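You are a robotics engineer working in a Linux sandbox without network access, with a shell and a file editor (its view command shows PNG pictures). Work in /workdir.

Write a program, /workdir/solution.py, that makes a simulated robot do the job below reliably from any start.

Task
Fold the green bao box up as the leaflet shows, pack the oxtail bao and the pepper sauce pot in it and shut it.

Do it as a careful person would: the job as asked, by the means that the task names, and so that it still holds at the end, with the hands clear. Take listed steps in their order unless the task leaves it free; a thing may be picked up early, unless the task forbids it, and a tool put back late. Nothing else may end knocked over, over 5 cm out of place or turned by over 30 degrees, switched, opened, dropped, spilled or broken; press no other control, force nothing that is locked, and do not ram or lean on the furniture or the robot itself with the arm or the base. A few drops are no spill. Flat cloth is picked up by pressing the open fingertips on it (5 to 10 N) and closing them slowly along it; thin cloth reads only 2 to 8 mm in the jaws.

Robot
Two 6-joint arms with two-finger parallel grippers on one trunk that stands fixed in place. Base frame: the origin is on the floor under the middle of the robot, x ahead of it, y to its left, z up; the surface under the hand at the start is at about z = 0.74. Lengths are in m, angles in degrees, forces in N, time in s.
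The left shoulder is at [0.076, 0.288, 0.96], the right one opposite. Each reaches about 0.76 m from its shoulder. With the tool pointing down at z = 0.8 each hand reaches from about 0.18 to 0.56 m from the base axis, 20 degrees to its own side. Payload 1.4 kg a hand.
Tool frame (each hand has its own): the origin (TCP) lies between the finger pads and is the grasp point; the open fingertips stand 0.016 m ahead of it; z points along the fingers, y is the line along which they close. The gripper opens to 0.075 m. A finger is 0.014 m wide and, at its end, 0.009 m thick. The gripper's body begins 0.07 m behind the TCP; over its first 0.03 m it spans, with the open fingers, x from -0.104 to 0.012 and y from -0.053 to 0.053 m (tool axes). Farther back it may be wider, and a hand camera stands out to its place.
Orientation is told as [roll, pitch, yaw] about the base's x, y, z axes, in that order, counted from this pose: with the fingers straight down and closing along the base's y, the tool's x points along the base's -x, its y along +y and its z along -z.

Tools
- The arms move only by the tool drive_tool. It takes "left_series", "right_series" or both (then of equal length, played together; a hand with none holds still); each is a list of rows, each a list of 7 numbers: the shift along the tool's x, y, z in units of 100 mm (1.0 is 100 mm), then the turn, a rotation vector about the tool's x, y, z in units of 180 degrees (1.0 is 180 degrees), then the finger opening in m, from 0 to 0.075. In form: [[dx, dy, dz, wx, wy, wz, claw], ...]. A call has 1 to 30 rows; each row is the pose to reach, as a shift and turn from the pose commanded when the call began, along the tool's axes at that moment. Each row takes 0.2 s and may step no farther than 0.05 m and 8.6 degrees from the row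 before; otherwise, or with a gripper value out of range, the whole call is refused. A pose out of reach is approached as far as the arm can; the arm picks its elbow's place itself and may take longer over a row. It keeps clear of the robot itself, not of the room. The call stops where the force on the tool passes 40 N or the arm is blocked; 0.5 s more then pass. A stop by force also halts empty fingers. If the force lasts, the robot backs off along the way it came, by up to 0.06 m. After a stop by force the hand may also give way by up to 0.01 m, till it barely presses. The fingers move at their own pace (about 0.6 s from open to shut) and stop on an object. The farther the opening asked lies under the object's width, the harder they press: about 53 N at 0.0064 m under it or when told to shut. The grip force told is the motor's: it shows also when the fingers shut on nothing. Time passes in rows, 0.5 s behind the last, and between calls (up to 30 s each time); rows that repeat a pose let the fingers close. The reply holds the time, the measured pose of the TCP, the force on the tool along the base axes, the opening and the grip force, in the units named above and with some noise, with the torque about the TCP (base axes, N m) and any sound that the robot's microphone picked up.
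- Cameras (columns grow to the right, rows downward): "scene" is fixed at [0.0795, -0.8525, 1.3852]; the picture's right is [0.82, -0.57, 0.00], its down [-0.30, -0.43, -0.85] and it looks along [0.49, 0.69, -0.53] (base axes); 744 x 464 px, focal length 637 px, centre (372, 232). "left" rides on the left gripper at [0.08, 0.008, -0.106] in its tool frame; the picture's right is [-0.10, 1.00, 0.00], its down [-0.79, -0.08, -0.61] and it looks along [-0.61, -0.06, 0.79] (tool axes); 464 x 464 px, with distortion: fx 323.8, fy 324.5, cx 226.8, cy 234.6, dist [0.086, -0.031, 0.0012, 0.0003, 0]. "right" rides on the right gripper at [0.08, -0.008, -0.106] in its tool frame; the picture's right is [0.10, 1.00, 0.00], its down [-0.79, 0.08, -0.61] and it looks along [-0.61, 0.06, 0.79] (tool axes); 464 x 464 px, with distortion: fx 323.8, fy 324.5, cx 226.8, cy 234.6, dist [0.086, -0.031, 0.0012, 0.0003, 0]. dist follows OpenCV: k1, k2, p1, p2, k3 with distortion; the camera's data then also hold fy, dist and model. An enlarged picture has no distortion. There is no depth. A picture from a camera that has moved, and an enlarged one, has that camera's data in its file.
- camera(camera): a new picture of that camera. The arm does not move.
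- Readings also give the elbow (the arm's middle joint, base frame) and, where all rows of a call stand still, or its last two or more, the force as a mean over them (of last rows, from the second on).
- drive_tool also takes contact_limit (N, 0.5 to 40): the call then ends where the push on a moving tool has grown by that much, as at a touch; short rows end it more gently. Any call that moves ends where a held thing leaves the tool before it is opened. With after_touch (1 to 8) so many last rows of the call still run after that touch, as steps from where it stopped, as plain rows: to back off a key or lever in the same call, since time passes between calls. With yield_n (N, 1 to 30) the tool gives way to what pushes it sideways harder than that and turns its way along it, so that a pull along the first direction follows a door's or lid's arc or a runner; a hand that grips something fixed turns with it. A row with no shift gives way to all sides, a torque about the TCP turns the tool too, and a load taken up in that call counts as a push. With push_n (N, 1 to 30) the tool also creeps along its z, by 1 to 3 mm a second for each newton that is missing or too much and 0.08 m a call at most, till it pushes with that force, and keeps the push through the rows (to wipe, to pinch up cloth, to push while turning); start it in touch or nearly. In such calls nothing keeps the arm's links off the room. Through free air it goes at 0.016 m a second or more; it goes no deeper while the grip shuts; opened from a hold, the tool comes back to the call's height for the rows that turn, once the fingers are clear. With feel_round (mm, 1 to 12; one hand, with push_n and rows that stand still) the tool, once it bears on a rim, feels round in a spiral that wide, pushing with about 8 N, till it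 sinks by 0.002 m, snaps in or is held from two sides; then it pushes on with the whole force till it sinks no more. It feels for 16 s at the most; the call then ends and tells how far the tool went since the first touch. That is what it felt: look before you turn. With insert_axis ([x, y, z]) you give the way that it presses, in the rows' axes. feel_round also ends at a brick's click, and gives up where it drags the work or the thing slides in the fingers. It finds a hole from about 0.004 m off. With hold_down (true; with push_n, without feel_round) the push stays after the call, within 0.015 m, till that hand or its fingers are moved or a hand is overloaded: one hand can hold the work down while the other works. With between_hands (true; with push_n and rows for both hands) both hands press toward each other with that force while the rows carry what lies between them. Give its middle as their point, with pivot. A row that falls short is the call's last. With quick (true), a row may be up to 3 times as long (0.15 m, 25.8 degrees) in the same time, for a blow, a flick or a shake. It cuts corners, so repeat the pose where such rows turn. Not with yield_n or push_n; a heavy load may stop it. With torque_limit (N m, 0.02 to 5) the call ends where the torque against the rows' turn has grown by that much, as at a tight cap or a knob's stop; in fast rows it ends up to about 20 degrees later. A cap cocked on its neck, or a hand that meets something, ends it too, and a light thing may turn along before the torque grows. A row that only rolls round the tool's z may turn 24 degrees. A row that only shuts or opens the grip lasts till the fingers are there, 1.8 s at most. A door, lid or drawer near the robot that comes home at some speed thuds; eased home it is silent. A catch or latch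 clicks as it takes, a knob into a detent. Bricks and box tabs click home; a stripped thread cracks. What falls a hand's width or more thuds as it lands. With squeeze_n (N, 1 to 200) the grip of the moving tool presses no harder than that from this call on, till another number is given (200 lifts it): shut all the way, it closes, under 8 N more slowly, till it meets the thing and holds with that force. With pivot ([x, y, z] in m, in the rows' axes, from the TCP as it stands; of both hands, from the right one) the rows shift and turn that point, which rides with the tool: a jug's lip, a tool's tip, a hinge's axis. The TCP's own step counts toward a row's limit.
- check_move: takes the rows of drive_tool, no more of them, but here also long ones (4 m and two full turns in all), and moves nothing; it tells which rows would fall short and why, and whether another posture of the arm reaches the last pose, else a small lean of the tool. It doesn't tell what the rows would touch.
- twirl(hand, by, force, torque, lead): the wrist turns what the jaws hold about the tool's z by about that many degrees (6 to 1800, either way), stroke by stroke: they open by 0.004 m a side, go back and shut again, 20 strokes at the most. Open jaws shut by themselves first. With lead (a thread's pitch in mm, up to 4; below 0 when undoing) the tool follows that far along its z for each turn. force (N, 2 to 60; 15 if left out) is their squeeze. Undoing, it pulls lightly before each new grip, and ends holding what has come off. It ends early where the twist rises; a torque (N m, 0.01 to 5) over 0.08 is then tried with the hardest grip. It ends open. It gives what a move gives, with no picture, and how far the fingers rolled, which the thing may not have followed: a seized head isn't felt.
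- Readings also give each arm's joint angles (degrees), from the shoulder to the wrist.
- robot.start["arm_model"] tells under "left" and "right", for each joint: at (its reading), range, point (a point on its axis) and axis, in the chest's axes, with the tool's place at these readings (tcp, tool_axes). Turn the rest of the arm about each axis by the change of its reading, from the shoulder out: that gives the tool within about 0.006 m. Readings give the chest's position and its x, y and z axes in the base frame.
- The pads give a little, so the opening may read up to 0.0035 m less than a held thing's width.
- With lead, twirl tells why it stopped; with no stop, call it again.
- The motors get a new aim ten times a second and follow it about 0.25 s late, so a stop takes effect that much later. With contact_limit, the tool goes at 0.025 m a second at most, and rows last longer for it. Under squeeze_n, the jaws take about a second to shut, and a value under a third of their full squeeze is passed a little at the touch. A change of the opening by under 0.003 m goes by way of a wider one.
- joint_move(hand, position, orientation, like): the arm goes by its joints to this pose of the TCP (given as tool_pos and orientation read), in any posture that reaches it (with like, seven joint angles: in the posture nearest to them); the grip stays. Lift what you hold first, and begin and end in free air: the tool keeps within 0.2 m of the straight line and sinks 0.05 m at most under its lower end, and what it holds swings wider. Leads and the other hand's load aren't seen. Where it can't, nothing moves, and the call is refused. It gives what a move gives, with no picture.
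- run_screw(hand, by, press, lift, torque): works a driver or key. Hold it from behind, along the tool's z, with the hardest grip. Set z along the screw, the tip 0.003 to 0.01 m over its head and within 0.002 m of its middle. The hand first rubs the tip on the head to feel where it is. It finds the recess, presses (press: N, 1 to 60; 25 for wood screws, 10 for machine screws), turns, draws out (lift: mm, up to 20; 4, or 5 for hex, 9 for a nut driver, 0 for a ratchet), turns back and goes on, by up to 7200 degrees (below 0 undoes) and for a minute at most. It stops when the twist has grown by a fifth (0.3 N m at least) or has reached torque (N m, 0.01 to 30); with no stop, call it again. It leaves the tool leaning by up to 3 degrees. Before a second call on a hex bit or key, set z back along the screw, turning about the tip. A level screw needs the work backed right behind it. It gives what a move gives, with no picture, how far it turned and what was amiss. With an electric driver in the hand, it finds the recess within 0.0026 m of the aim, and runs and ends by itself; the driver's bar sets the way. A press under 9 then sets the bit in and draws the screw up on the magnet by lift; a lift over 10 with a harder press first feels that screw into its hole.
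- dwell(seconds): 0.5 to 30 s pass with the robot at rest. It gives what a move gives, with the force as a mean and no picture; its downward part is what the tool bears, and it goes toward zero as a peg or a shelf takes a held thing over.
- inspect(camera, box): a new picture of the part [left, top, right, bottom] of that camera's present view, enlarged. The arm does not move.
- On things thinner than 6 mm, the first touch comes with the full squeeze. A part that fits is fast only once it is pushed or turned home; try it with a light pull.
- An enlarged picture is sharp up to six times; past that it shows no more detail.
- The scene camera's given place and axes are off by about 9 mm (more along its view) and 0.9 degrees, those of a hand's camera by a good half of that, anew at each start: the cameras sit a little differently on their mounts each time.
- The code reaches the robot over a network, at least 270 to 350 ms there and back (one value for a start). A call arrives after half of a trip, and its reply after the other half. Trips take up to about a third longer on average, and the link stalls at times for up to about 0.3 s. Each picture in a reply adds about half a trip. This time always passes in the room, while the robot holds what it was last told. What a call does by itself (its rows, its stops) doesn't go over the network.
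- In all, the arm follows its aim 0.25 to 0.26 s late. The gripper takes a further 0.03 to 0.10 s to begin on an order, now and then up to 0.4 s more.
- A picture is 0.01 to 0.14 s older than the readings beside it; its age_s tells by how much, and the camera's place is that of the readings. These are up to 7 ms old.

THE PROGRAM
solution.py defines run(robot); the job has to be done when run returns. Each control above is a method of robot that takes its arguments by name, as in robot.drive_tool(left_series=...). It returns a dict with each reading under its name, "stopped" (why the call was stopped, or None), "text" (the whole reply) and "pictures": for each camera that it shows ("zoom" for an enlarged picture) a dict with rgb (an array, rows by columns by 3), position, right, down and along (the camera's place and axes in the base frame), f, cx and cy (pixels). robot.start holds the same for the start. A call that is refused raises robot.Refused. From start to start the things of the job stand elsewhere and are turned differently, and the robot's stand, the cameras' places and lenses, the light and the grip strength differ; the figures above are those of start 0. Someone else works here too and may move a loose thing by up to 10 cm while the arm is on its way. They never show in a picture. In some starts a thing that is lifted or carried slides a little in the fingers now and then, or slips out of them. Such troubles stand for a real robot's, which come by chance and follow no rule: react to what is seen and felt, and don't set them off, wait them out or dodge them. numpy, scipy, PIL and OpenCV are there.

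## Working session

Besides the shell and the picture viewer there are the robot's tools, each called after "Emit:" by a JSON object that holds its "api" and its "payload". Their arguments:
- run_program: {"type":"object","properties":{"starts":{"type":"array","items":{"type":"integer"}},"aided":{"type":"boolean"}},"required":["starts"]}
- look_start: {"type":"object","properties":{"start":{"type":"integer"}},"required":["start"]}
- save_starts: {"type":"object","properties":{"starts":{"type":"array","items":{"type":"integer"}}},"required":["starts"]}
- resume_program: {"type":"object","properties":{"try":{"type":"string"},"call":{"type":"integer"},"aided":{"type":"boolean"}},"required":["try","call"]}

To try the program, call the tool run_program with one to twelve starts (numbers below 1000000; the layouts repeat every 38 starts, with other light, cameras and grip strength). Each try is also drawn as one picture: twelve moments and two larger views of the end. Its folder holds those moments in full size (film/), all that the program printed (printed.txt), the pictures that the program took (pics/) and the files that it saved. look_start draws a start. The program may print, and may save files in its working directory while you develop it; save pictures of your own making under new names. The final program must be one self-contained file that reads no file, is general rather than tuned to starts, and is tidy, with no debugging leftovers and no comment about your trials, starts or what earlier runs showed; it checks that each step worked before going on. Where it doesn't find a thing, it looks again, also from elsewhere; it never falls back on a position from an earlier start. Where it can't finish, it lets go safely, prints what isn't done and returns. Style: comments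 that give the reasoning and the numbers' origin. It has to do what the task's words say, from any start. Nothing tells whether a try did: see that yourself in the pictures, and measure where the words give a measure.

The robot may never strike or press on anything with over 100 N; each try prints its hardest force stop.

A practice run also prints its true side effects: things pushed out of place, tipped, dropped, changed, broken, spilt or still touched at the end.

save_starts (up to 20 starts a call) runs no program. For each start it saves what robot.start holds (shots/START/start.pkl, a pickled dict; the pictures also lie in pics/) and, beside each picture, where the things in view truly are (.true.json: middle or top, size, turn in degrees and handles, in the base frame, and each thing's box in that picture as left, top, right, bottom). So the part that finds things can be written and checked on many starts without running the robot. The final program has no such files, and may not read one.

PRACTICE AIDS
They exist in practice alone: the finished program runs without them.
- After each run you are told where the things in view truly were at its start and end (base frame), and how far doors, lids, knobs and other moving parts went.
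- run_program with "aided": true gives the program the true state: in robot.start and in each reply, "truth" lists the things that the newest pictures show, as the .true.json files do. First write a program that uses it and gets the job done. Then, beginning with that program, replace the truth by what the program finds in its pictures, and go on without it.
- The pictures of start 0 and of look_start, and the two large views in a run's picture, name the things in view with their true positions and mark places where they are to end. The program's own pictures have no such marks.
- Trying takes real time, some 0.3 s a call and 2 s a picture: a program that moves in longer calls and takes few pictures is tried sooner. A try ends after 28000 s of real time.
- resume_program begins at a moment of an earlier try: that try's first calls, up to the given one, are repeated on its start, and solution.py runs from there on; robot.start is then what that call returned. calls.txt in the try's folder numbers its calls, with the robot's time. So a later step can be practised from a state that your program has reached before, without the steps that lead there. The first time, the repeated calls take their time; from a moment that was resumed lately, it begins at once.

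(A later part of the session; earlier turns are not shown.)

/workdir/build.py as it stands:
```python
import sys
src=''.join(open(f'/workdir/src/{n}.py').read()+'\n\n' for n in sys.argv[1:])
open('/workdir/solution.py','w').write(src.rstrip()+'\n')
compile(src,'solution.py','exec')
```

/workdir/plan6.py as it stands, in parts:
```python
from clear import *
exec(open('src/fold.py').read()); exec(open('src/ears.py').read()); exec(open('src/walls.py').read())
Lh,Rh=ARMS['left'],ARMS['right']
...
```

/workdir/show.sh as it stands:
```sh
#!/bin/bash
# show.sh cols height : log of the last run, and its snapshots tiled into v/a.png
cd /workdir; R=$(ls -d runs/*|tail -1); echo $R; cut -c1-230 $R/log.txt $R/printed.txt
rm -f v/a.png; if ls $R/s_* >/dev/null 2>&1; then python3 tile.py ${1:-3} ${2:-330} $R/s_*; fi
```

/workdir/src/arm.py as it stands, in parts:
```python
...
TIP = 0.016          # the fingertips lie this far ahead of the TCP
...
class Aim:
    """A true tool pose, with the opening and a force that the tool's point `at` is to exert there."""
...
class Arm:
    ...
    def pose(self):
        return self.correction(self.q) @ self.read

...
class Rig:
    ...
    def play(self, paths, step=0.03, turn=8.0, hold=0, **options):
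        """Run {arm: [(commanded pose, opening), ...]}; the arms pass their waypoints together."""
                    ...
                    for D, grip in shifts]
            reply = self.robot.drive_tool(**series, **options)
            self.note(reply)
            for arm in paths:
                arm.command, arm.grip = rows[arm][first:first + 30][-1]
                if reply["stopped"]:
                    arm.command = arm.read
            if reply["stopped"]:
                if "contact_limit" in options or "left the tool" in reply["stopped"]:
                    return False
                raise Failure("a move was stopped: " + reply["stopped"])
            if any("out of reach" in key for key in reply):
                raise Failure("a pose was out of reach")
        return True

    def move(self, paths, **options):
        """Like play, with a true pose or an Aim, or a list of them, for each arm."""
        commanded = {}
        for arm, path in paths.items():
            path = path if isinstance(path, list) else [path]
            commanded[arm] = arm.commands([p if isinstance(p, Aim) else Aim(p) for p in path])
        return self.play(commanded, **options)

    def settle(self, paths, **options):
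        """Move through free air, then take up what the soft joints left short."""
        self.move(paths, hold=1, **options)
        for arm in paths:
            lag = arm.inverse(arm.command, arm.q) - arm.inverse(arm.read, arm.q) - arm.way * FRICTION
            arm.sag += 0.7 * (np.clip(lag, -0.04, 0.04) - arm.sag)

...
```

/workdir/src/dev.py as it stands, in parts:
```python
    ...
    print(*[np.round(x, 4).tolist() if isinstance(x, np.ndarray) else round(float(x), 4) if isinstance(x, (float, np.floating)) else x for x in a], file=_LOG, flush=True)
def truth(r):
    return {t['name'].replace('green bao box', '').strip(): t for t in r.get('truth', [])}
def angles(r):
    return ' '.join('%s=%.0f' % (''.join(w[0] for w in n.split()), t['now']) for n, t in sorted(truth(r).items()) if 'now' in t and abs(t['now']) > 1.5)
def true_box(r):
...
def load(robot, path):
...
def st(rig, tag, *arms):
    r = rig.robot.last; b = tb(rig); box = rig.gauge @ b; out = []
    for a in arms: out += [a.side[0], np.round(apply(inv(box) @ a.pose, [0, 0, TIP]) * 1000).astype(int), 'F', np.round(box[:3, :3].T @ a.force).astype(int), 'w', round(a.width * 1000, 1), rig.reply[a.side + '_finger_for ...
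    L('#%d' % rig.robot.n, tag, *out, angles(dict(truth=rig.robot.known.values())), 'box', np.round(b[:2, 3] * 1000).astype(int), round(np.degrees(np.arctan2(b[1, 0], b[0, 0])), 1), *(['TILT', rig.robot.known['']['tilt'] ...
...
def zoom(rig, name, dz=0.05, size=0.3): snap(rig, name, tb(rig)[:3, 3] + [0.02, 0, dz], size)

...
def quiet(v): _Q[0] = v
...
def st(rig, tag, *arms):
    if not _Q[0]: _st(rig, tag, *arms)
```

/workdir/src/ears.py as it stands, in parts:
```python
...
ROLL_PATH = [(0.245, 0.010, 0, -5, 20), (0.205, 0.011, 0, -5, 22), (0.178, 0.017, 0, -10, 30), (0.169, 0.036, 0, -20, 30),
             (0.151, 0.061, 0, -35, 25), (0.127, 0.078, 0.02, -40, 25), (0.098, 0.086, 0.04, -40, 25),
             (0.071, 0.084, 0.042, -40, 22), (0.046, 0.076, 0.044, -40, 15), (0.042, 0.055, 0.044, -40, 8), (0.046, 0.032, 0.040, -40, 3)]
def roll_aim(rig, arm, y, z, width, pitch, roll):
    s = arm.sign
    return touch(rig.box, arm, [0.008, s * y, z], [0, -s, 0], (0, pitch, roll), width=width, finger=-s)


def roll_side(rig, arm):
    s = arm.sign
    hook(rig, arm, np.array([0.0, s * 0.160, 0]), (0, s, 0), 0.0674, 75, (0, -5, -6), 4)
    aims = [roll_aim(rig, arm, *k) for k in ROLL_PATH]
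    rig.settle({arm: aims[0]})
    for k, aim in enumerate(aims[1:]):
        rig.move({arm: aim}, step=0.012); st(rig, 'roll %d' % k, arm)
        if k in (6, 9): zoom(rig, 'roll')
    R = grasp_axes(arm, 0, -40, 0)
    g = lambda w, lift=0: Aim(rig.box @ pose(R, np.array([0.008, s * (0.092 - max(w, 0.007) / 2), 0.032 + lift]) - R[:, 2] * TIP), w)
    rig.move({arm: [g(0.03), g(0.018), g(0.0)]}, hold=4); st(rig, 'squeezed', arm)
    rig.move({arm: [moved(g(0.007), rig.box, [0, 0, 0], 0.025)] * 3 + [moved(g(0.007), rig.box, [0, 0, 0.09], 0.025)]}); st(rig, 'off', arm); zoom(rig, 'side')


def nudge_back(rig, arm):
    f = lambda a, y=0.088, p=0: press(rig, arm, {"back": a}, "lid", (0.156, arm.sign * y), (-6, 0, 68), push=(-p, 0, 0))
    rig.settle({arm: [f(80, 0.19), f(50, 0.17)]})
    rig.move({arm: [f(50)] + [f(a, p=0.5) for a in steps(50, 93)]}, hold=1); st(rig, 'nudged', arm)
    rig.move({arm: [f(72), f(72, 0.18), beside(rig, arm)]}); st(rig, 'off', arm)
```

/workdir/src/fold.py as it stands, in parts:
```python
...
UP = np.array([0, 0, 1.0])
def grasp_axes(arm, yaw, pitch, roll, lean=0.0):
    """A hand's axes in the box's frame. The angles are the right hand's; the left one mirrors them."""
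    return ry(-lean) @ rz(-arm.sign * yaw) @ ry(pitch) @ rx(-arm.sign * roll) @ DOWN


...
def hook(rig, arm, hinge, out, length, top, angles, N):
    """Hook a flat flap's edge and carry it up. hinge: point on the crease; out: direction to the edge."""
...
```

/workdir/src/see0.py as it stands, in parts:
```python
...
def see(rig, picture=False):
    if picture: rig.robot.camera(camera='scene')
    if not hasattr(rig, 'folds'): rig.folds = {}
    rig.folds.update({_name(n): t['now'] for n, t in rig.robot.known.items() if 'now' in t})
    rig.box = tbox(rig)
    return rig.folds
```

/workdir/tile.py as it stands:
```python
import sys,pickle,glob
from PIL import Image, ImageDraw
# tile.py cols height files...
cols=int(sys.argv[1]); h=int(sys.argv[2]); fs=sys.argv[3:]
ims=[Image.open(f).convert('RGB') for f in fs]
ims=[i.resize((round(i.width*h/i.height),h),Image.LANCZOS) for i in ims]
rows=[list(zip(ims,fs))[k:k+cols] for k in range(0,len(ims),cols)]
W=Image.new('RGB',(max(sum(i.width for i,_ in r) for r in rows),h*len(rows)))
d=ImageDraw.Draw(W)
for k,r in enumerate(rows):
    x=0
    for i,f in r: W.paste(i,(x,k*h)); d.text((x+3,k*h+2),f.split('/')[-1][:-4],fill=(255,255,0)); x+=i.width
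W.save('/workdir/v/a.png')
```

Emit:
{"api": "resume_program", "payload": {"try": "041_start0", "call": 171, "aided": true}}

```text
start 0: the program ran to its end; ended at 578 s after 87 calls; force stops 0; side effects: bao box front is still touched; picture: runs/051_start0/film.png
truly, at the start (base frame, m): green bao box middle [0.37, -0.074, 0.741], turned -84.0 degrees; oxtail bao middle [0.436, 0.278, 0.761], turned 51.0 degrees; green bao box inside top [0.374, -0.074, 0.742], turned -84.0 degrees; pepper sauce pot middle [0.504, -0.331, 0.756], turned -177.0 degrees; green bao box left wall top middle [0.354, 0.085, 0.741], turned to 0.0 degrees (shut 90.0, open 0.0); green bao box left outer wall middle [0.358, 0.049, 0.741], turned to -0.0 degrees (shut 90.0, open 0.0); green bao box left inner wall middle [0.351, 0.12, 0.741], turned to 0.0 degrees (shut 90.0, open 0.0); green bao box left front ear middle [0.272, 0.029, 0.741], turned to -0.0 degrees (shut 90.0, open 0.0); green bao box left back ear middle [0.446, 0.047, 0.741], turned to 0.0 degrees (shut 90.0, open 0.0); green bao box right wall top middle [0.387, -0.234, 0.741], turned to 0.0 degrees (shut 90.0, open 0.0); green bao box right inner wall middle [0.39, -0.269, 0.741], turned to 0.0 degrees (shut 90.0, open 0.0); green bao box right outer wall middle [0.383, -0.198, 0.741], turned to -0.0 degrees (shut 90.0, open 0.0); green bao box right front ear middle [0.294, -0.196, 0.741], turned to -0.0 degrees (shut 90.0, open 0.0); green bao box front wall middle [0.282, -0.083, 0.741], turned to 0.0 degrees (shut 90.0, open 0.0); green bao box right back ear middle [0.469, -0.178, 0.741], turned to 0.0 degrees (shut 90.0, open 0.0); green bao box back wall middle [0.46, -0.065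, 0.741], turned to -0.0 degrees (shut 90.0, open 0.0)
truly, at the end (base frame, m): green bao box middle [0.377, -0.01, 0.741], turned -90.0 degrees; green bao box inside top [0.381, -0.01, 0.742], turned -90.0 degrees; pepper sauce pot middle [0.362, -0.425, 0.756], turned -177.0 degrees; green bao box right front ear middle [0.342, -0.099, 0.775], turned to 89.2 degrees (shut 90.0, open 0.0); green bao box left inner wall middle [0.376, 0.099, 0.817], turned to 68.8 degrees (shut 90.0, open 0.0); green bao box front wall middle [0.317, -0.01, 0.774], turned to 83.7 degrees (shut 90.0, open 0.0); green bao box left lid wing middle [0.456, 0.098, 0.862], turned to 3.0 degrees (shut 90.0, open 0.0); green bao box left wall top middle [0.376, 0.124, 0.795], turned to 24.0 degrees (shut 90.0, open 0.0); green bao box right outer wall middle [0.377, -0.135, 0.741], turned to 0.1 degrees (shut 90.0, open 0.0); green bao box right back ear middle [0.416, -0.106, 0.777], turned to 73.0 degrees (shut 90.0, open 0.0); green bao box left back ear middle [0.415, 0.082, 0.777], turned to 83.0 degrees (shut 90.0, open 0.0); green bao box left front ear middle [0.341, 0.079, 0.775], turned to 88.7 degrees (shut 90.0, open 0.0); green bao box left outer wall middle [0.376, 0.102, 0.767], turned to 50.2 degrees (shut 90.0, open 0.0); green bao box lid middle [0.457, -0.01, 0.861], turned to -0.4 degrees (shut 90.0, open 0.0); green bao box right wall top middle [0.377, -0.17, 0.741], turned to 0.1 degrees (shut 90.0, open 0.0); green bao box back wall middle [0.439, -0.01, 0.774], turned to 78.2 degrees (shut 90.0, open 0.0)
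truly, parts that move: green bao box left wall top turns from 90 (shut) to 0 (open) degrees: 0 at the start, -0.5 to 52 on the way, 24 at the end; green bao box left outer wall turns from 90 (shut) to 0 (open) degrees: -0 at the start, -0.1 to 91.3 on the way, 50.2 at the end; green bao box left inner wall turns from 90 (shut) to 0 (open) degrees: 0 at the start, 0 to 126.2 on the way, 68.8 at the end; green bao box left front ear turns from 90 (shut) to 0 (open) degrees: -0 at the start, -8.7 to 164.9 on the way, 88.7 at the end; green bao box left back ear turns from 90 (shut) to 0 (open) degrees: 0 at the start, -2.5 to 156.7 on the way, 83 at the end; green bao box right wall top turns from 90 (shut) to 0 (open) degrees: 0 at the start, -0.5 to 0.1 on the way, 0.1 at the end; green bao box right inner wall turns from 90 (shut) to 0 (open) degrees: 0 at the start, 0 to 0.5 on the way, 0.3 at the end; green bao box right outer wall turns from 90 (shut) to 0 (open) degrees: -0 at the start, -0 to 0.1 on the way, 0.1 at the end
```

```bash
cd /workdir; ./show.sh 3 330
```

```text
runs/051_start0
resume left off by [0.0007, 0.2236]
resume right off by [0.0006, 0.2236]
#191 begin bw=83 fw=85 box [378, -9] 14.6
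way [63.0, 19.0] [-65.0, 9.0]
#194 dragged bw=76 fw=84 llw=-4 box [366, -10] 1.0
way [-2.0, 2.0] [-5.0, 1.0]
#195 up bw=76 fw=84 llw=-4 box [366, -10] 0.9
== saved walls at call 196
#200 gripped l [-65, 55, 40] F [0, 0, 18] w 1.5 52.7 bw=74 fw=84 llw=-4 box [369, -11] 0.6
#210 behind r [-81, -122, 37] F [1, -1, 0] w 0.0 40.9 bw=66 fw=84 llw=-3 rbe=73 box [375, -6] 3.7
#211 ear 110 r [-49, -80, 33] F [-1, -1, 1] w 50.2 0.1 bw=66 fw=84 llw=-3 rbe=73 rfe=111 box [375, -6] 3.4
#212 ear 163 r [-58, -63, 27] F [1, -1, 0] w 12.0 1.0 bw=66 fw=84 llw=-3 rbe=73 rfe=167 box [375, -5] 3.7
#213 eased r [-61, -149, 72] F [0, 0, -1] w 54.1 0.0 bw=66 fw=84 llw=-3 rbe=73 rfe=89 box [375, -6] 3.5
#219 gripped r [-63, -57, 38] F [-2, -2, 18] w 1.7 53.4 bw=66 fw=84 llw=-3 rbe=73 rfe=89 box [373, -8] 1.1
#229 behind l [-83, 122, 34] F [1, 1, -1] w 0.0 41.2 bw=59 fw=84 lbe=83 llw=-3 rbe=73 rfe=89 box [374, -9] 1.0
#230 ear 110 l [-51, 79, 32] F [-1, 2, 1] w 50.5 0.1 bw=59 fw=84 lbe=83 lfe=113 llw=-3 rbe=73 rfe=89 box [374, -9] 1.0
#231 ear 163 l [-59, 62, 27] F [0, 2, 1] w 12.4 0.5 bw=60 fw=84 lbe=83 lfe=165 llw=-3 rbe=73 rfe=89 box [376, -10] -0.2
#232 eased l [-66, 148, 71] F [0, 0, -3] w 54.2 0.1 bw=60 fw=84 lbe=83 lfe=89 llw=-3 rbe=73 rfe=89 box [376, -10] 0.0
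#235 nudged l [56, 87, 103] F [3, 0, 0] w 0.0 41.3 bw=92 fw=87 lbe=83 lfe=89 llw=6 rbe=73 rfe=89 box [376, -10] -0.4 TILT 3
#236 off l [-11, 214, 133] F [3, 1, 0] w 0.0 40.9 bw=85 fw=84 lbe=83 lfe=89 llw=3 rbe=73 rfe=89 box [376, -10] -0.3
== saved ears at call 236
#240 caught l [3, 232, 15] F [0, 4, -1] w 0.0 40.7 bw=85 fw=84 lbe=83 lfe=89 liw=4 llw=3 low=3 lwt=4 rbe=73 rfe=89 box [377, -10] -0.2
#241 carried l [0, 195, 64] F [2, 5, 1] w 0.0 40.8 bw=82 fw=85 lbe=83 lfe=89 liw=41 llw=4 lwt=24 rbe=73 rfe=89 box [378, -11] -1.0 TILT 1
#242 let go l [1, 236, 66] F [1, 0, 1] w 0.0 40.8 bw=79 fw=84 lbe=83 lfe=89 liw=16 llw=3 lwt=7 rbe=73 rfe=89 box [377, -11] -0.6
#244 roll 0 l [6, 216, 7] F [1, 4, 0] w 0.0 41.0 bw=79 fw=84 lbe=83 lfe=89 liw=22 llw=3 lwt=11 rbe=73 rfe=89 box [377, -11] -0.6
#245 roll 1 l [9, 201, 19] F [1, 8, 7] w 0.0 40.6 bw=79 fw=84 lbe=83 lfe=89 liw=38 llw=3 lwt=11 rbe=73 rfe=89 box [377, -11] -0.6
#246 roll 2 l [12, 179, 34] F [3, 1, -1] w 0.0 40.8 bw=79 fw=84 lbe=83 lfe=89 liw=47 llw=3 low=6 lwt=22 rbe=73 rfe=89 box [377, -11] -0.6
#247 roll 3 l [11, 163, 59] F [3, 1, 0] w 0.0 40.4 bw=79 fw=84 lbe=83 lfe=89 liw=42 llw=3 low=25 lwt=21 rbe=73 rfe=89 box [377, -11] -0.6 TILT 1
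#248 roll 4 l [15, 148, 74] F [1, 1, 0] w 19.8 0.1 bw=78 fw=84 lbe=83 lfe=89 liw=45 llw=3 low=45 lwt=22 rbe=73 rfe=89 box [377, -11] -0.6
#249 roll 5 l [18, 124, 81] F [-3, 3, 1] w 39.8 0.0 bw=78 fw=84 lbe=84 lfe=89 liw=43 llw=3 low=69 lwt=21 rbe=73 rfe=89 box [377, -11] -0.6
#250 roll 6 l [18, 95, 81] F [-1, 1, 1] w 42.1 0.2 bw=78 fw=84 lbe=89 lfe=89 liw=41 llw=3 low=89 lwt=20 rbe=73 rfe=89 box [377, -11] -0.4
#252 roll 7 l [17, 73, 76] F [-1, 2, 0] w 43.9 0.0 bw=78 fw=84 lbe=95 lfe=100 liw=52 llw=3 low=91 lwt=31 rbe=73 rfe=89 box [377, -11] -0.4
#253 roll 8 l [17, 68, 61] F [-1, 3, 0] w 44.0 0.4 bw=78 fw=84 lbe=94 lfe=98 liw=70 llw=3 low=91 lwt=39 rbe=73 rfe=89 box [377, -11] -0.4
#254 roll 9 l [15, 71, 39] F [0, 0, 0] w 40.1 0.3 bw=78 fw=84 lbe=92 lfe=90 liw=100 llw=3 low=90 lwt=36 rbe=73 rfe=89 box [377, -11] -0.4
#256 squeezed l [15, 87, 37] F [1, 1, 1] w 6.1 19.8 bw=78 fw=84 lbe=90 lfe=90 liw=126 llw=3 low=90 lwt=52 rbe=73 rfe=89 box [377, -10] 0.0
#257 off l [9, 86, 125] F [0, 1, -1] w 24.9 0.0 bw=78 fw=84 lbe=83 lfe=89 liw=69 llw=3 low=50 lwt=24 rbe=73 rfe=89 box [377, -10] 0.2
#258 end bw=78 fw=84 lbe=83 lfe=89 liw=69 llw=3 low=50 lwt=24 rbe=73 rfe=89 box [377, -10] 0.2
```

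View /workdir/v/a.png

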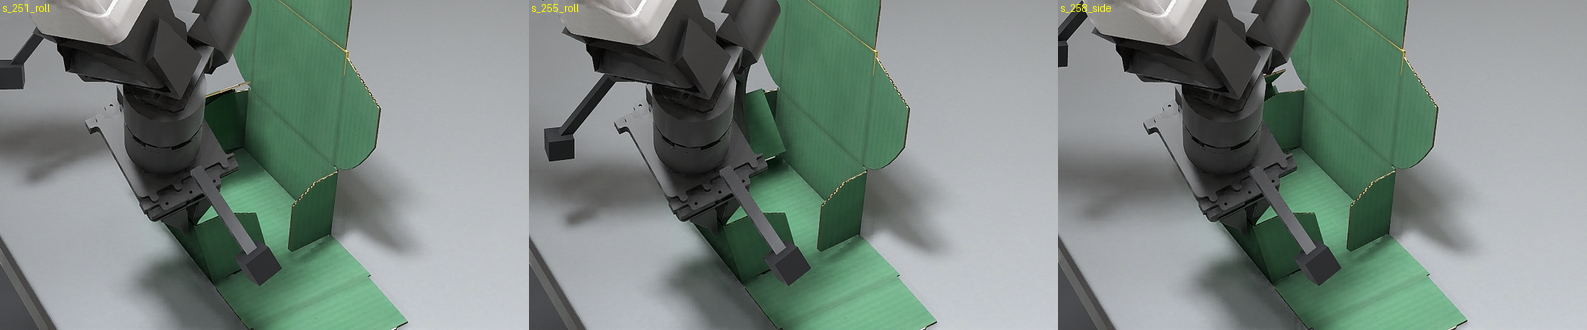

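```bash
cd /workdir
python3 - <<'E'
s=open('src/ears.py').read()
a=s.index("def roll_side");b=s.index("def nudge_back")
s=s[:a]+'''def roll_side(rig, arm):
    s = arm.sign
    hook(rig, arm, np.array([0.0, s * 0.160, 0]), (0, s, 0), 0.0674, 75, (0, -5, -6), 4)
    aims = [roll_aim(rig, arm, *k) for k in ROLL_PATH]
    rig.settle({arm: aims[0]})
    rig.move({arm: aims[1:]}, step=0.012, hold=1); st(rig, 'rolled', arm)


def astride(rig, arm, w, z=0.032, roll=0, down=0, y=0.092, pitch=-40, x=0.008):
    R = grasp_axes(arm, 0, pitch, roll)
    return Aim(rig.box @ pose(R, np.array([x, arm.sign * (y - max(w, 0.007) / 2), z]) - R[:, 2] * TIP), w, -UP * down)


'''+s[b:]
open('src/ears.py','w').write(s)
E
cat > src/g2.py <<'E'
@guarded
def run(robot):
    rig, d = load(robot, '051_start0/ears'); Lh, Rh = rig.left, rig.right
    see(rig, True); st(rig, 'begin', Rh)
    if rig.folds['front'] < 70: return
    quiet(True); roll_side(rig, Lh); quiet(False); see(rig)
    g = lambda *a, **k: astride(rig, Lh, *a, **k)
    def do(tag, path, **k):
        rig.move({Lh: path}, step=0.01, **dict(dict(hold=3), **k)); st(rig, tag, Lh)
    do('9mm', [g(0.03), g(0.018), g(0.009)])
    do('7mm', [g(0.007)])
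    do('12N', [g(0.0)], squeeze_n=12, hold=6)
    do('down15', [g(0.0, 0.028, down=15)])
    do('down25', [g(0.0, 0.026, down=25)])
    do('open', [g(0.0, 0.026), g(0.02, 0.026), g(0.02, 0.032)], squeeze_n=200)
    do('25N', [g(0.0)], squeeze_n=22, hold=6)
    do('down30', [g(0.0, 0.026, down=30)])
    do('open', [g(0.0, 0.026), g(0.02, 0.026), g(0.02, 0.02, -8)], squeeze_n=200)
    do('rolled 15N', [g(0.0, 0.02, -8)], squeeze_n=15, hold=6)
    do('down22', [g(0.0, 0.014, -8, down=22)])
    do('open', [g(0.0, 0.016, -8), g(0.02, 0.016, -8), g(0.02, 0.02)], squeeze_n=200)
    do('full', [g(0.0, 0.02)], hold=8)
    do('open', [g(0.03, 0.02)]); zoom(rig, 'end')
E
python3 - <<'E'
s=open('/workdir/src/dev.py').read()
s=s.replace("if 'now' in t and abs(t['now']) > 1.5)","if 'now' in t and abs(t['now']) > 1.5 and not any(h in n for h in HIDE))").replace("def truth(r):","HIDE = []\ndef truth(r):")
open('/workdir/src/dev.py','w').write(s)
E
sed -i "s/    see(rig, True); st(rig, 'begin', Rh)/    see(rig, True); st(rig, 'begin', Rh); HIDE.extend(['right', 'wing'])/" src/g2.py
python3 build.py base model vision0 arm calib dev see0 fold move walls ears g2
```

```text
(no output)
```

Emit:
{"api": "resume_program", "payload": {"try": "051_start0", "call": 236, "aided": true}}

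```text
start 0: the program ran to its end; ended at 571 s after 14 calls; force stops 0; side effects: bao box front is still touched; bao box left side is still touched; bao box left inner is still touched; picture: runs/052_start0/film.png
truly, at the start (base frame, m): green bao box middle [0.37, -0.074, 0.741], turned -84.0 degrees; oxtail bao middle [0.436, 0.278, 0.761], turned 51.0 degrees; green bao box inside top [0.374, -0.074, 0.742], turned -84.0 degrees; pepper sauce pot middle [0.504, -0.331, 0.756], turned -177.0 degrees; green bao box left wall top middle [0.354, 0.085, 0.741], turned to 0.0 degrees (shut 90.0, open 0.0); green bao box left outer wall middle [0.358, 0.049, 0.741], turned to -0.0 degrees (shut 90.0, open 0.0); green bao box left inner wall middle [0.351, 0.12, 0.741], turned to 0.0 degrees (shut 90.0, open 0.0); green bao box left front ear middle [0.272, 0.029, 0.741], turned to -0.0 degrees (shut 90.0, open 0.0); green bao box left back ear middle [0.446, 0.047, 0.741], turned to 0.0 degrees (shut 90.0, open 0.0); green bao box right wall top middle [0.387, -0.234, 0.741], turned to 0.0 degrees (shut 90.0, open 0.0); green bao box right inner wall middle [0.39, -0.269, 0.741], turned to 0.0 degrees (shut 90.0, open 0.0); green bao box right outer wall middle [0.383, -0.198, 0.741], turned to -0.0 degrees (shut 90.0, open 0.0); green bao box right front ear middle [0.294, -0.196, 0.741], turned to -0.0 degrees (shut 90.0, open 0.0); green bao box front wall middle [0.282, -0.083, 0.741], turned to 0.0 degrees (shut 90.0, open 0.0); green bao box right back ear middle [0.469, -0.178, 0.741], turned to 0.0 degrees (shut 90.0, open 0.0); green bao box back wall middle [0.46, -0.065, 0.741], turned to -0.0 degrees (shut 90.0, open 0.0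)
truly, at the end (base frame, m): green bao box middle [0.378, -0.009, 0.741], turned -90.0 degrees; green bao box inside top [0.382, -0.009, 0.742], turned -90.0 degrees; pepper sauce pot middle [0.362, -0.425, 0.756], turned -177.0 degrees; green bao box left inner wall middle [0.378, 0.077, 0.777], turned to 120.1 degrees (shut 90.0, open 0.0); green bao box left outer wall middle [0.378, 0.082, 0.775], turned to 90.1 degrees (shut 90.0, open 0.0); green bao box left wall top middle [0.378, 0.08, 0.809], turned to 59.4 degrees (shut 90.0, open 0.0); green bao box left back ear middle [0.415, 0.079, 0.777], turned to 90.0 degrees (shut 90.0, open 0.0); green bao box left front ear middle [0.343, 0.079, 0.776], turned to 89.6 degrees (shut 90.0, open 0.0); green bao box right front ear middle [0.343, -0.098, 0.776], turned to 88.0 degrees (shut 90.0, open 0.0); green bao box front wall middle [0.318, -0.009, 0.774], turned to 83.3 degrees (shut 90.0, open 0.0); green bao box right outer wall middle [0.378, -0.133, 0.741], turned to 0.1 degrees (shut 90.0, open 0.0); green bao box back wall middle [0.44, -0.009, 0.774], turned to 80.5 degrees (shut 90.0, open 0.0); green bao box right back ear middle [0.416, -0.105, 0.776], turned to 72.4 degrees (shut 90.0, open 0.0); green bao box left lid wing middle [0.453, 0.099, 0.862], turned to 3.1 degrees (shut 90.0, open 0.0); green bao box right wall top middle [0.378, -0.169, 0.741], turned to 0.1 degrees (shut 90.0, open 0.0); green bao box lid middle [0.454, -0.009, 0.861], turned to 0.2 degrees (shut 90.0, open 0.0)
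truly, parts that move: green bao box left wall top turns from 90 (shut) to 0 (open) degrees: 0 at the start, -0.5 to 59.4 on the way, 59.4 at the end; green bao box left outer wall turns from 90 (shut) to 0 (open) degrees: -0 at the start, -0 to 90.3 on the way, 90.1 at the end; green bao box left inner wall turns from 90 (shut) to 0 (open) degrees: 0 at the start, 0 to 125.1 on the way, 120.1 at the end; green bao box left front ear turns from 90 (shut) to 0 (open) degrees: -0 at the start, -7.8 to 166.9 on the way, 89.6 at the end; green bao box left back ear turns from 90 (shut) to 0 (open) degrees: 0 at the start, -1.1 to 156.1 on the way, 90 at the end; green bao box right wall top turns from 90 (shut) to 0 (open) degrees: 0 at the start, -0.5 to 0.1 on the way, 0.1 at the end; green bao box right inner wall turns from 90 (shut) to 0 (open) degrees: 0 at the start, 0 to 0.5 on the way, 0.1 at the end; green bao box right outer wall turns from 90 (shut) to 0 (open) degrees: -0 at the start, -0 to 0.2 on the way, 0.1 at the end
```

```bash
cd /workdir; ./show.sh 3 330
```

```text
runs/052_start0
resume left off by [0.0004, 0.3455]
resume right off by [0.0014, 0.4178]
#237 begin r [-63, -58, 38] F [0, -1, 18] w 1.3 53.1 bw=85 fw=84 lfe=89 llw=3 rbe=72 rfe=88 box [378, -9] 0.0
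#246 9mm l [15, 86, 35] F [1, 0, 0] w 10.4 12.8 bw=78 fw=84 lbe=90 lfe=90 liw=125 low=90 lwt=47 box [378, -9] 0.0
   #247 drive_tool stopped in row 3 (left hand): the held thing left the tool; the commanded pose is now the measured one {'stopped in row 3 (left hand)': 'the held thing left the tool; the commanded pose is now the measured one'}
#247 7mm l [15, 85, 36] F [4, -2, -1] w 13.3 7.5 bw=78 fw=83 lbe=90 lfe=90 liw=119 low=90 lwt=49 box [378, -9] 0.2
#248 12N l [14, 87, 35] F [1, -1, 0] w 7.8 8.5 bw=79 fw=83 lbe=90 lfe=90 liw=123 low=90 lwt=53 box [378, -9] 0.0
#249 down15 l [10, 89, 30] F [-1, 0, 16] w 6.4 13.5 bw=80 fw=83 lbe=90 lfe=90 liw=121 low=90 lwt=58 box [378, -9] 0.0
   #250 drive_tool None {'left hand out of reach, approached as far as the arm can': "row 3 (row 3: the arm would meet the robot's body; short by 0.003 m and 1.0 degrees)"}
FAILURE a pose was out of reach
```

```bash
cd /workdir
python3 - <<'E'
s=open('src/arm.py').read()
s=s.replace("""                if "contact_limit" in options or "left the tool" in reply["stopped"]:
                    return False""","""                if "left the tool" in reply["stopped"]:
                    return self.play({arm: rows[arm][first:] for arm in paths}, step, turn, 0, **options) if hold else False
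                if "contact_limit" in options:
                    return False""")
s=s.replace("return self.play({arm: rows[arm][first:] for arm in paths}, step, turn, 0, **options) if hold else False","return self.play({arm: path[-1:] for arm, path in paths.items()}, step, turn, hold, **options)")
open('src/arm.py','w').write(s)
s=open('src/ears.py').read()
s=s.replace("w, -UP * down)","w, -UP * down, (0.012, 0, -0.07))")
open('src/ears.py','w').write(s)
E
cat > src/g2.py <<'E'
@guarded
def run(robot):
    rig, d = load(robot, '051_start0/ears'); Lh, Rh = rig.left, rig.right
    see(rig, True); st(rig, 'begin', Rh); HIDE.extend(['right', 'wing'])
    quiet(True); roll_side(rig, Lh); quiet(False); see(rig)
    g = lambda w, z, down=0: astride(rig, Lh, w, z, down=down, pitch=-44, x=0.032)
    def do(tag, path, **k):
        rig.move({Lh: path}, step=0.01, **dict(dict(hold=3), **k)); st(rig, tag, Lh)
    do('14mm', [g(0.03, 0.032), g(0.014, 0.028)])
    do('low', [g(0.012, 0.016)]); zoom(rig, 'low')
    for N in (5, 12, 18, 25):
        do('down%d' % N, [g(0.012, 0.012, N)])
    do('8mm', [g(0.008, 0.012, 25)])
    do('5mm', [g(0.005, 0.012, 25)]); zoom(rig, 'pressed')
    do('ease', [g(0.005, 0.016)])
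    do('open', [g(0.03, 0.02)]); zoom(rig, 'end')
E
python3 build.py base model vision0 arm calib dev see0 fold move walls ears g2
```

```text
(no output)
```

Emit:
{"api": "resume_program", "payload": {"try": "051_start0", "call": 236, "aided": true}}

```text
start 0: the program ran to its end; ended at 588 s after 24 calls; force stops 0; side effects: bao box front is still touched; bao box left inner is still touched; picture: runs/053_start0/film.png
truly, at the start (base frame, m): green bao box middle [0.37, -0.074, 0.741], turned -84.0 degrees; oxtail bao middle [0.436, 0.278, 0.761], turned 51.0 degrees; green bao box inside top [0.374, -0.074, 0.742], turned -84.0 degrees; pepper sauce pot middle [0.504, -0.331, 0.756], turned -177.0 degrees; green bao box left wall top middle [0.354, 0.085, 0.741], turned to 0.0 degrees (shut 90.0, open 0.0); green bao box left outer wall middle [0.358, 0.049, 0.741], turned to -0.0 degrees (shut 90.0, open 0.0); green bao box left inner wall middle [0.351, 0.12, 0.741], turned to 0.0 degrees (shut 90.0, open 0.0); green bao box left front ear middle [0.272, 0.029, 0.741], turned to -0.0 degrees (shut 90.0, open 0.0); green bao box left back ear middle [0.446, 0.047, 0.741], turned to 0.0 degrees (shut 90.0, open 0.0); green bao box right wall top middle [0.387, -0.234, 0.741], turned to 0.0 degrees (shut 90.0, open 0.0); green bao box right inner wall middle [0.39, -0.269, 0.741], turned to 0.0 degrees (shut 90.0, open 0.0); green bao box right outer wall middle [0.383, -0.198, 0.741], turned to -0.0 degrees (shut 90.0, open 0.0); green bao box right front ear middle [0.294, -0.196, 0.741], turned to -0.0 degrees (shut 90.0, open 0.0); green bao box front wall middle [0.282, -0.083, 0.741], turned to 0.0 degrees (shut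 90.0, open 0.0); green bao box right back ear middle [0.469, -0.178, 0.741], turned to 0.0 degrees (shut 90.0, open 0.0); green bao box back wall middle [0.46, -0.065, 0.741], turned to -0.0 degrees (shut 90.0, open 0.0)
truly, at the end (base frame, m): green bao box middle [0.38, -0.008, 0.742], turned -90.0 degrees; green bao box inside top [0.384, -0.008, 0.743], turned -90.0 degrees; pepper sauce pot middle [0.362, -0.425, 0.756], turned -177.0 degrees; green bao box left back ear middle [0.416, 0.08, 0.778], turned to 89.4 degrees (shut 90.0, open 0.0); green bao box left outer wall middle [0.381, 0.083, 0.777], turned to 89.3 degrees (shut 90.0, open 0.0); green bao box left inner wall middle [0.38, 0.069, 0.781], turned to 105.0 degrees (shut 90.0, open 0.0); green bao box right front ear middle [0.345, -0.097, 0.776], turned to 87.9 degrees (shut 90.0, open 0.0); green bao box left front ear middle [0.345, 0.081, 0.778], turned to 89.4 degrees (shut 90.0, open 0.0); green bao box front wall middle [0.32, -0.008, 0.775], turned to 83.1 degrees (shut 90.0, open 0.0); green bao box back wall middle [0.441, -0.008, 0.775], turned to 82.4 degrees (shut 90.0, open 0.0); green bao box right outer wall middle [0.38, -0.132, 0.741], turned to 0.6 degrees (shut 90.0, open 0.0); green bao box right back ear middle [0.416, -0.104, 0.776], turned to 72.4 degrees (shut 90.0, open 0.0); green bao box left lid wing middle [0.452, 0.099, 0.865], turned to 3.0 degrees (shut 90.0, open 0.0); green bao box right wall top middle [0.379, -0.168, 0.741], turned to 0.1 degrees (shut 90.0, open 0.0); green bao box lid middle [0.452, -0.009, 0.863], turned to 0.2 degrees (shut 90.0, open 0.0); green bao box right inner wall middle [0.379, -0.203, 0.741], turned to 0.1 degrees (shut 90.0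, open 0.0)
truly, parts that move: green bao box left wall top turns from 90 (shut) to 0 (open) degrees: 0 at the start, 0 to 71.9 on the way, 58 at the end; green bao box left outer wall turns from 90 (shut) to 0 (open) degrees: -0 at the start, -0 to 90.4 on the way, 89.3 at the end; green bao box left inner wall turns from 90 (shut) to 0 (open) degrees: 0 at the start, 0 to 122.6 on the way, 105 at the end; green bao box left front ear turns from 90 (shut) to 0 (open) degrees: -0 at the start, -0 to 90.4 on the way, 89.4 at the end; green bao box left back ear turns from 90 (shut) to 0 (open) degrees: 0 at the start, 0 to 90.7 on the way, 89.4 at the end; green bao box right wall top turns from 90 (shut) to 0 (open) degrees: 0 at the start, 0 to 0.1 on the way, 0.1 at the end; green bao box right inner wall turns from 90 (shut) to 0 (open) degrees: 0 at the start, 0 to 0.2 on the way, 0.1 at the end; green bao box right outer wall turns from 90 (shut) to 0 (open) degrees: -0 at the start, -0 to 0.6 on the way, 0.6 at the end
```

```bash
cd /workdir; ./show.sh 3 330
```

```text
runs/053_start0
resume left off by [0.0004, 0.3455]
resume right off by [0.0014, 0.4178]
#237 begin r [-63, -58, 38] F [0, -1, 18] w 1.3 53.1 bw=85 fw=84 lfe=89 llw=3 rbe=72 rfe=88 box [378, -9] 0.0
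#246 14mm l [20, 86, 31] F [-6, 2, 8] w 15.3 11.9 bw=78 fw=83 lbe=90 lfe=90 liw=123 low=90 box [381, -11] -1.4
#247 low l [25, 86, 25] F [-6, 2, 9] w 12.5 7.9 bw=78 fw=83 lbe=91 lfe=90 liw=122 low=90 box [382, -11] -1.4
#249 down5 l [28, 87, 16] F [-2, 2, 7] w 12.4 5.1 bw=79 fw=83 lbe=90 lfe=90 liw=121 low=90 box [382, -11] -1.2
   #250 drive_tool stopped in row 1 (left hand): the held thing left the tool; the commanded pose is now the measured one {'stopped in row 1 (left hand)': 'the held thing left the tool; the commanded pose is now the measured one'}
#251 down12 l [26, 86, 9] F [-1, 1, 9] w 12.1 5.6 bw=80 fw=83 lbe=90 lfe=90 liw=119 low=90 box [382, -10] -0.6
   #252 drive_tool stopped in row 2 (left hand): the held thing left the tool; the commanded pose is now the measured one {'stopped in row 2 (left hand)': 'the held thing left the tool; the commanded pose is now the measured one'}
#253 down18 l [25, 88, 6] F [0, -1, 12] w 11.7 1.4 bw=81 fw=83 lbe=90 lfe=90 liw=116 low=90 box [383, -11] -0.7
#254 down25 l [22, 89, 4] F [1, -1, 17] w 11.7 1.5 bw=82 fw=83 lbe=90 lfe=90 liw=112 low=90 box [383, -11] -0.7
#255 8mm l [23, 91, 4] F [1, -1, 17] w 7.7 1.3 bw=82 fw=83 lbe=90 lfe=90 liw=110 low=90 box [383, -11] -1.0
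#256 5mm l [24, 91, 5] F [-1, 0, 19] w 6.4 7.9 bw=82 fw=83 lbe=90 lfe=90 liw=108 low=90 box [382, -11] -1.0
#258 ease l [28, 89, 11] F [1, 0, -3] w 6.4 7.7 bw=83 fw=83 lbe=90 lfe=90 liw=109 low=90 lwt=71 box [380, -7] -0.4 TILT 1
#259 open l [29, 80, 17] F [0, 1, -1] w 30.1 0.1 bw=82 fw=83 lbe=89 lfe=89 liw=105 low=89 lwt=58 box [380, -8] -0.1 TILT 1
```

```bash
cd /workdir; R=$(ls -d runs/*|tail -1); ls $R $R/film $R/pics | head -50; python3 tile.py 2 420 $R/s_*pressed* $R/s_*end*
```

```text
runs/053_start0:
calls.txt
film
film.png
log.txt
pics
printed.txt
s_248_low.png
s_257_pressed.png
s_260_end.png
solution.py

runs/053_start0/film:
00_534s.png
01_534s.png
02_539s.png
03_539s.png
04_539s.png
05_539s.png
06_568s.png
07_568s.png
08_568s.png
09_568s.png
10_588s.png
11_588s.png

runs/053_start0/pics:
290_scene.json
290_scene.png
301_zoom.json
301_zoom.png
311_zoom.json
311_zoom.png
314_zoom.json
314_zoom.png
```

View /workdir/v/a.png

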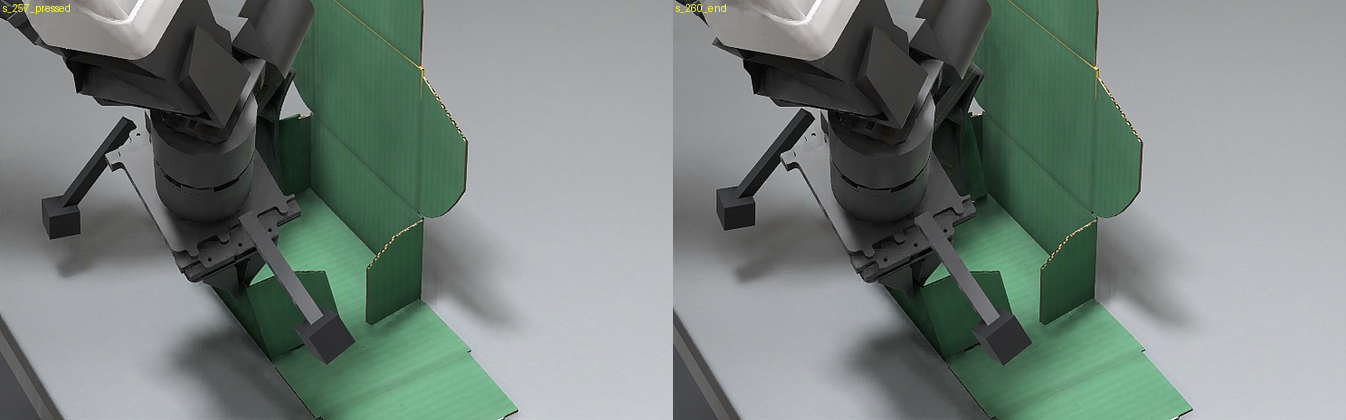

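```bash
cd /workdir; cat > src/g2.py <<'E'
@guarded
def run(robot):
    rig, d = load(robot, '051_start0/ears'); Lh, Rh = rig.left, rig.right
    see(rig, True); st(rig, 'begin', Rh); HIDE.extend(['right', 'wing'])
    P = d['up'][0]['target']; Q = pose(None, (0.03, 0, 0)) @ P
    rig.move({Rh: [Aim(P, 0.0, -UP * 1), Aim(Q, 0.0, (2, 0, -1)), Aim(Q, 0.0, -UP * 18, (0, 0, 0))]}, step=0.01, hold=1); see(rig); st(rig, 'moved', Rh)
    quiet(True); roll_side(rig, Lh); quiet(False); see(rig, True)
    g = lambda w, z, down=0: astride(rig, Lh, w, z, down=down, pitch=-52, x=0.036)
    def do(tag, path, **k):
        rig.move({Lh: path}, step=0.01, **dict(dict(hold=3), **k)); st(rig, tag, Lh)
    do('30mm', [g(0.03, 0.032)])
    do('20mm', [g(0.02, 0.02)])
    for N in (5, 12, 18, 25):
        do('down%d' % N, [g(0.02, 0.016, N)])
    do('12mm', [g(0.012, 0.016, 25)])
    do('8mm', [g(0.008, 0.016, 25)])
    do('4mm', [g(0.004, 0.016, 25)])
    do('ease', [g(0.004, 0.018, 3)])
    do('open', [g(0.03, 0.022)]); zoom(rig, 'end')
E
python3 build.py base model vision0 arm calib dev see0 fold move walls ears g2
```

```text
(no output)
```

Emit:
{"api": "resume_program", "payload": {"try": "051_start0", "call": 236, "aided": true}}

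```text
start 0: the program ran to its end; ended at 596 s after 25 calls; force stops 0; side effects: bao box front is still touched; bao box left inner is still touched; picture: runs/054_start0/film.png
truly, at the start (base frame, m): green bao box middle [0.37, -0.074, 0.741], turned -84.0 degrees; oxtail bao middle [0.436, 0.278, 0.761], turned 51.0 degrees; green bao box inside top [0.374, -0.074, 0.742], turned -84.0 degrees; pepper sauce pot middle [0.504, -0.331, 0.756], turned -177.0 degrees; green bao box left wall top middle [0.354, 0.085, 0.741], turned to 0.0 degrees (shut 90.0, open 0.0); green bao box left outer wall middle [0.358, 0.049, 0.741], turned to -0.0 degrees (shut 90.0, open 0.0); green bao box left inner wall middle [0.351, 0.12, 0.741], turned to 0.0 degrees (shut 90.0, open 0.0); green bao box left front ear middle [0.272, 0.029, 0.741], turned to -0.0 degrees (shut 90.0, open 0.0); green bao box left back ear middle [0.446, 0.047, 0.741], turned to 0.0 degrees (shut 90.0, open 0.0); green bao box right wall top middle [0.387, -0.234, 0.741], turned to 0.0 degrees (shut 90.0, open 0.0); green bao box right inner wall middle [0.39, -0.269, 0.741], turned to 0.0 degrees (shut 90.0, open 0.0); green bao box right outer wall middle [0.383, -0.198, 0.741], turned to -0.0 degrees (shut 90.0, open 0.0); green bao box right front ear middle [0.294, -0.196, 0.741], turned to -0.0 degrees (shut 90.0, open 0.0); green bao box front wall middle [0.282, -0.083, 0.741], turned to 0.0 degrees (shut 90.0, open 0.0); green bao box right back ear middle [0.469, -0.178, 0.741], turned to 0.0 degrees (shut 90.0, open 0.0); green bao box back wall middle [0.46, -0.065, 0.741], turned to -0.0 degrees (shut 90.0, open 0.0)
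truly, at the end (base frame, m): green bao box middle [0.426, -0.017, 0.741], turned -92.0 degrees; green bao box inside top [0.43, -0.017, 0.742], turned -92.0 degrees; pepper sauce pot middle [0.362, -0.425, 0.756], turned -177.0 degrees; green bao box left outer wall middle [0.429, 0.074, 0.775], turned to 89.5 degrees (shut 90.0, open 0.0); green bao box left inner wall middle [0.428, 0.06, 0.78], turned to 109.8 degrees (shut 90.0, open 0.0); green bao box left back ear middle [0.464, 0.071, 0.776], turned to 89.4 degrees (shut 90.0, open 0.0); green bao box right front ear middle [0.387, -0.105, 0.776], turned to 87.9 degrees (shut 90.0, open 0.0); green bao box left front ear middle [0.392, 0.073, 0.776], turned to 89.4 degrees (shut 90.0, open 0.0); green bao box front wall middle [0.365, -0.015, 0.774], turned to 81.2 degrees (shut 90.0, open 0.0); green bao box back wall middle [0.487, -0.019, 0.775], turned to 82.0 degrees (shut 90.0, open 0.0); green bao box right outer wall middle [0.423, -0.141, 0.742], turned to 0.3 degrees (shut 90.0, open 0.0); green bao box right back ear middle [0.46, -0.114, 0.776], turned to 72.3 degrees (shut 90.0, open 0.0); green bao box left lid wing middle [0.5, 0.089, 0.863], turned to 3.0 degrees (shut 90.0, open 0.0); green bao box right wall top middle [0.422, -0.177, 0.742], turned to 0.1 degrees (shut 90.0, open 0.0); green bao box lid middle [0.498, -0.019, 0.862], turned to 0.1 degrees (shut 90.0, open 0.0); green bao box right inner wall middle [0.421, -0.212, 0.742], turned to 0.1 degrees (shut 90.0, open 0.0)
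truly, parts that move: green bao box left wall top turns from 90 (shut) to 0 (open) degrees: 0 at the start, 0 to 0 on the way, 0 at the end; green bao box left outer wall turns from 90 (shut) to 0 (open) degrees: -0 at the start, -0 to 90.6 on the way, 89.5 at the end; green bao box left inner wall turns from 90 (shut) to 0 (open) degrees: 0 at the start, 0 to 118.5 on the way, 109.8 at the end; green bao box left front ear turns from 90 (shut) to 0 (open) degrees: -0 at the start, -0 to 91.9 on the way, 89.4 at the end; green bao box left back ear turns from 90 (shut) to 0 (open) degrees: 0 at the start, 0 to 91.5 on the way, 89.4 at the end; green bao box right wall top turns from 90 (shut) to 0 (open) degrees: 0 at the start, 0 to 0.1 on the way, 0.1 at the end; green bao box right inner wall turns from 90 (shut) to 0 (open) degrees: 0 at the start, 0 to 0.2 on the way, 0.1 at the end; green bao box right outer wall turns from 90 (shut) to 0 (open) degrees: -0 at the start, -0 to 0.5 on the way, 0.3 at the end
```

```bash
cd /workdir; ./show.sh 3 330
```

```text
runs/054_start0
resume left off by [0.0004, 0.3455]
resume right off by [0.0014, 0.4178]
#237 begin r [-63, -58, 38] F [0, -1, 18] w 1.3 53.1 bw=85 fw=84 lfe=89 llw=3 rbe=72 rfe=88 box [378, -9] 0.0
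#238 moved r [-64, -58, 38] F [0, 0, 15] w 1.3 52.9 bw=83 fw=82 lfe=89 box [412, -9] 0.9
   #248 drive_tool stopped in row 4 (left hand): the held thing left the tool; the commanded pose is now the measured one {'stopped in row 4 (left hand)': 'the held thing left the tool; the commanded pose is now the measured one'}
#249 30mm l [23, 78, 37] F [-2, 2, 4] w 29.8 8.5 bw=77 fw=81 lbe=92 lfe=92 liw=118 low=91 box [425, -15] -1.6
   #250 drive_tool stopped in row 4 (left hand): the held thing left the tool; the commanded pose is now the measured one {'stopped in row 4 (left hand)': 'the held thing left the tool; the commanded pose is now the measured one'}
#251 20mm l [25, 83, 37] F [-4, 2, 8] w 20.6 6.5 bw=78 fw=80 lbe=90 lfe=90 liw=118 low=90 box [430, -18] -1.8
#252 down5 l [26, 83, 32] F [-2, 2, 10] w 21.0 6.1 bw=78 fw=80 lbe=91 lfe=91 liw=117 low=90 box [430, -19] -2.2
#253 down12 l [24, 83, 23] F [-1, 1, 12] w 21.4 9.3 bw=79 fw=80 lbe=90 lfe=90 liw=117 low=90 box [430, -18] -1.8
#254 down18 l [22, 84, 20] F [1, -1, 16] w 20.6 5.9 bw=80 fw=80 lbe=90 lfe=90 liw=116 low=90 box [430, -18] -1.8
#255 down25 l [19, 87, 16] F [0, -1, 21] w 20.3 4.0 bw=80 fw=80 lbe=90 lfe=89 liw=114 low=90 box [430, -19] -2.2
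#256 12mm l [19, 90, 15] F [2, 0, 20] w 12.3 2.7 bw=81 fw=81 lbe=90 lfe=90 liw=117 low=90 box [429, -18] -2.2
#257 8mm l [19, 92, 16] F [1, -1, 21] w 8.2 10.4 bw=81 fw=81 lbe=90 lfe=90 liw=118 low=90 box [429, -19] -2.3 TILT 1
#258 4mm l [19, 93, 15] F [1, -1, 21] w 6.0 16.5 bw=82 fw=82 lbe=90 lfe=90 liw=118 low=90 box [429, -19] -2.1 TILT 1
#259 ease l [24, 90, 20] F [-1, 0, 2] w 5.9 15.8 bw=82 fw=82 lbe=90 lfe=90 liw=117 low=90 box [426, -17] -1.9
#260 open l [22, 82, 24] F [1, -1, -1] w 29.9 0.5 bw=82 fw=81 lbe=89 lfe=89 liw=110 low=90 box [426, -17] -1.6
```

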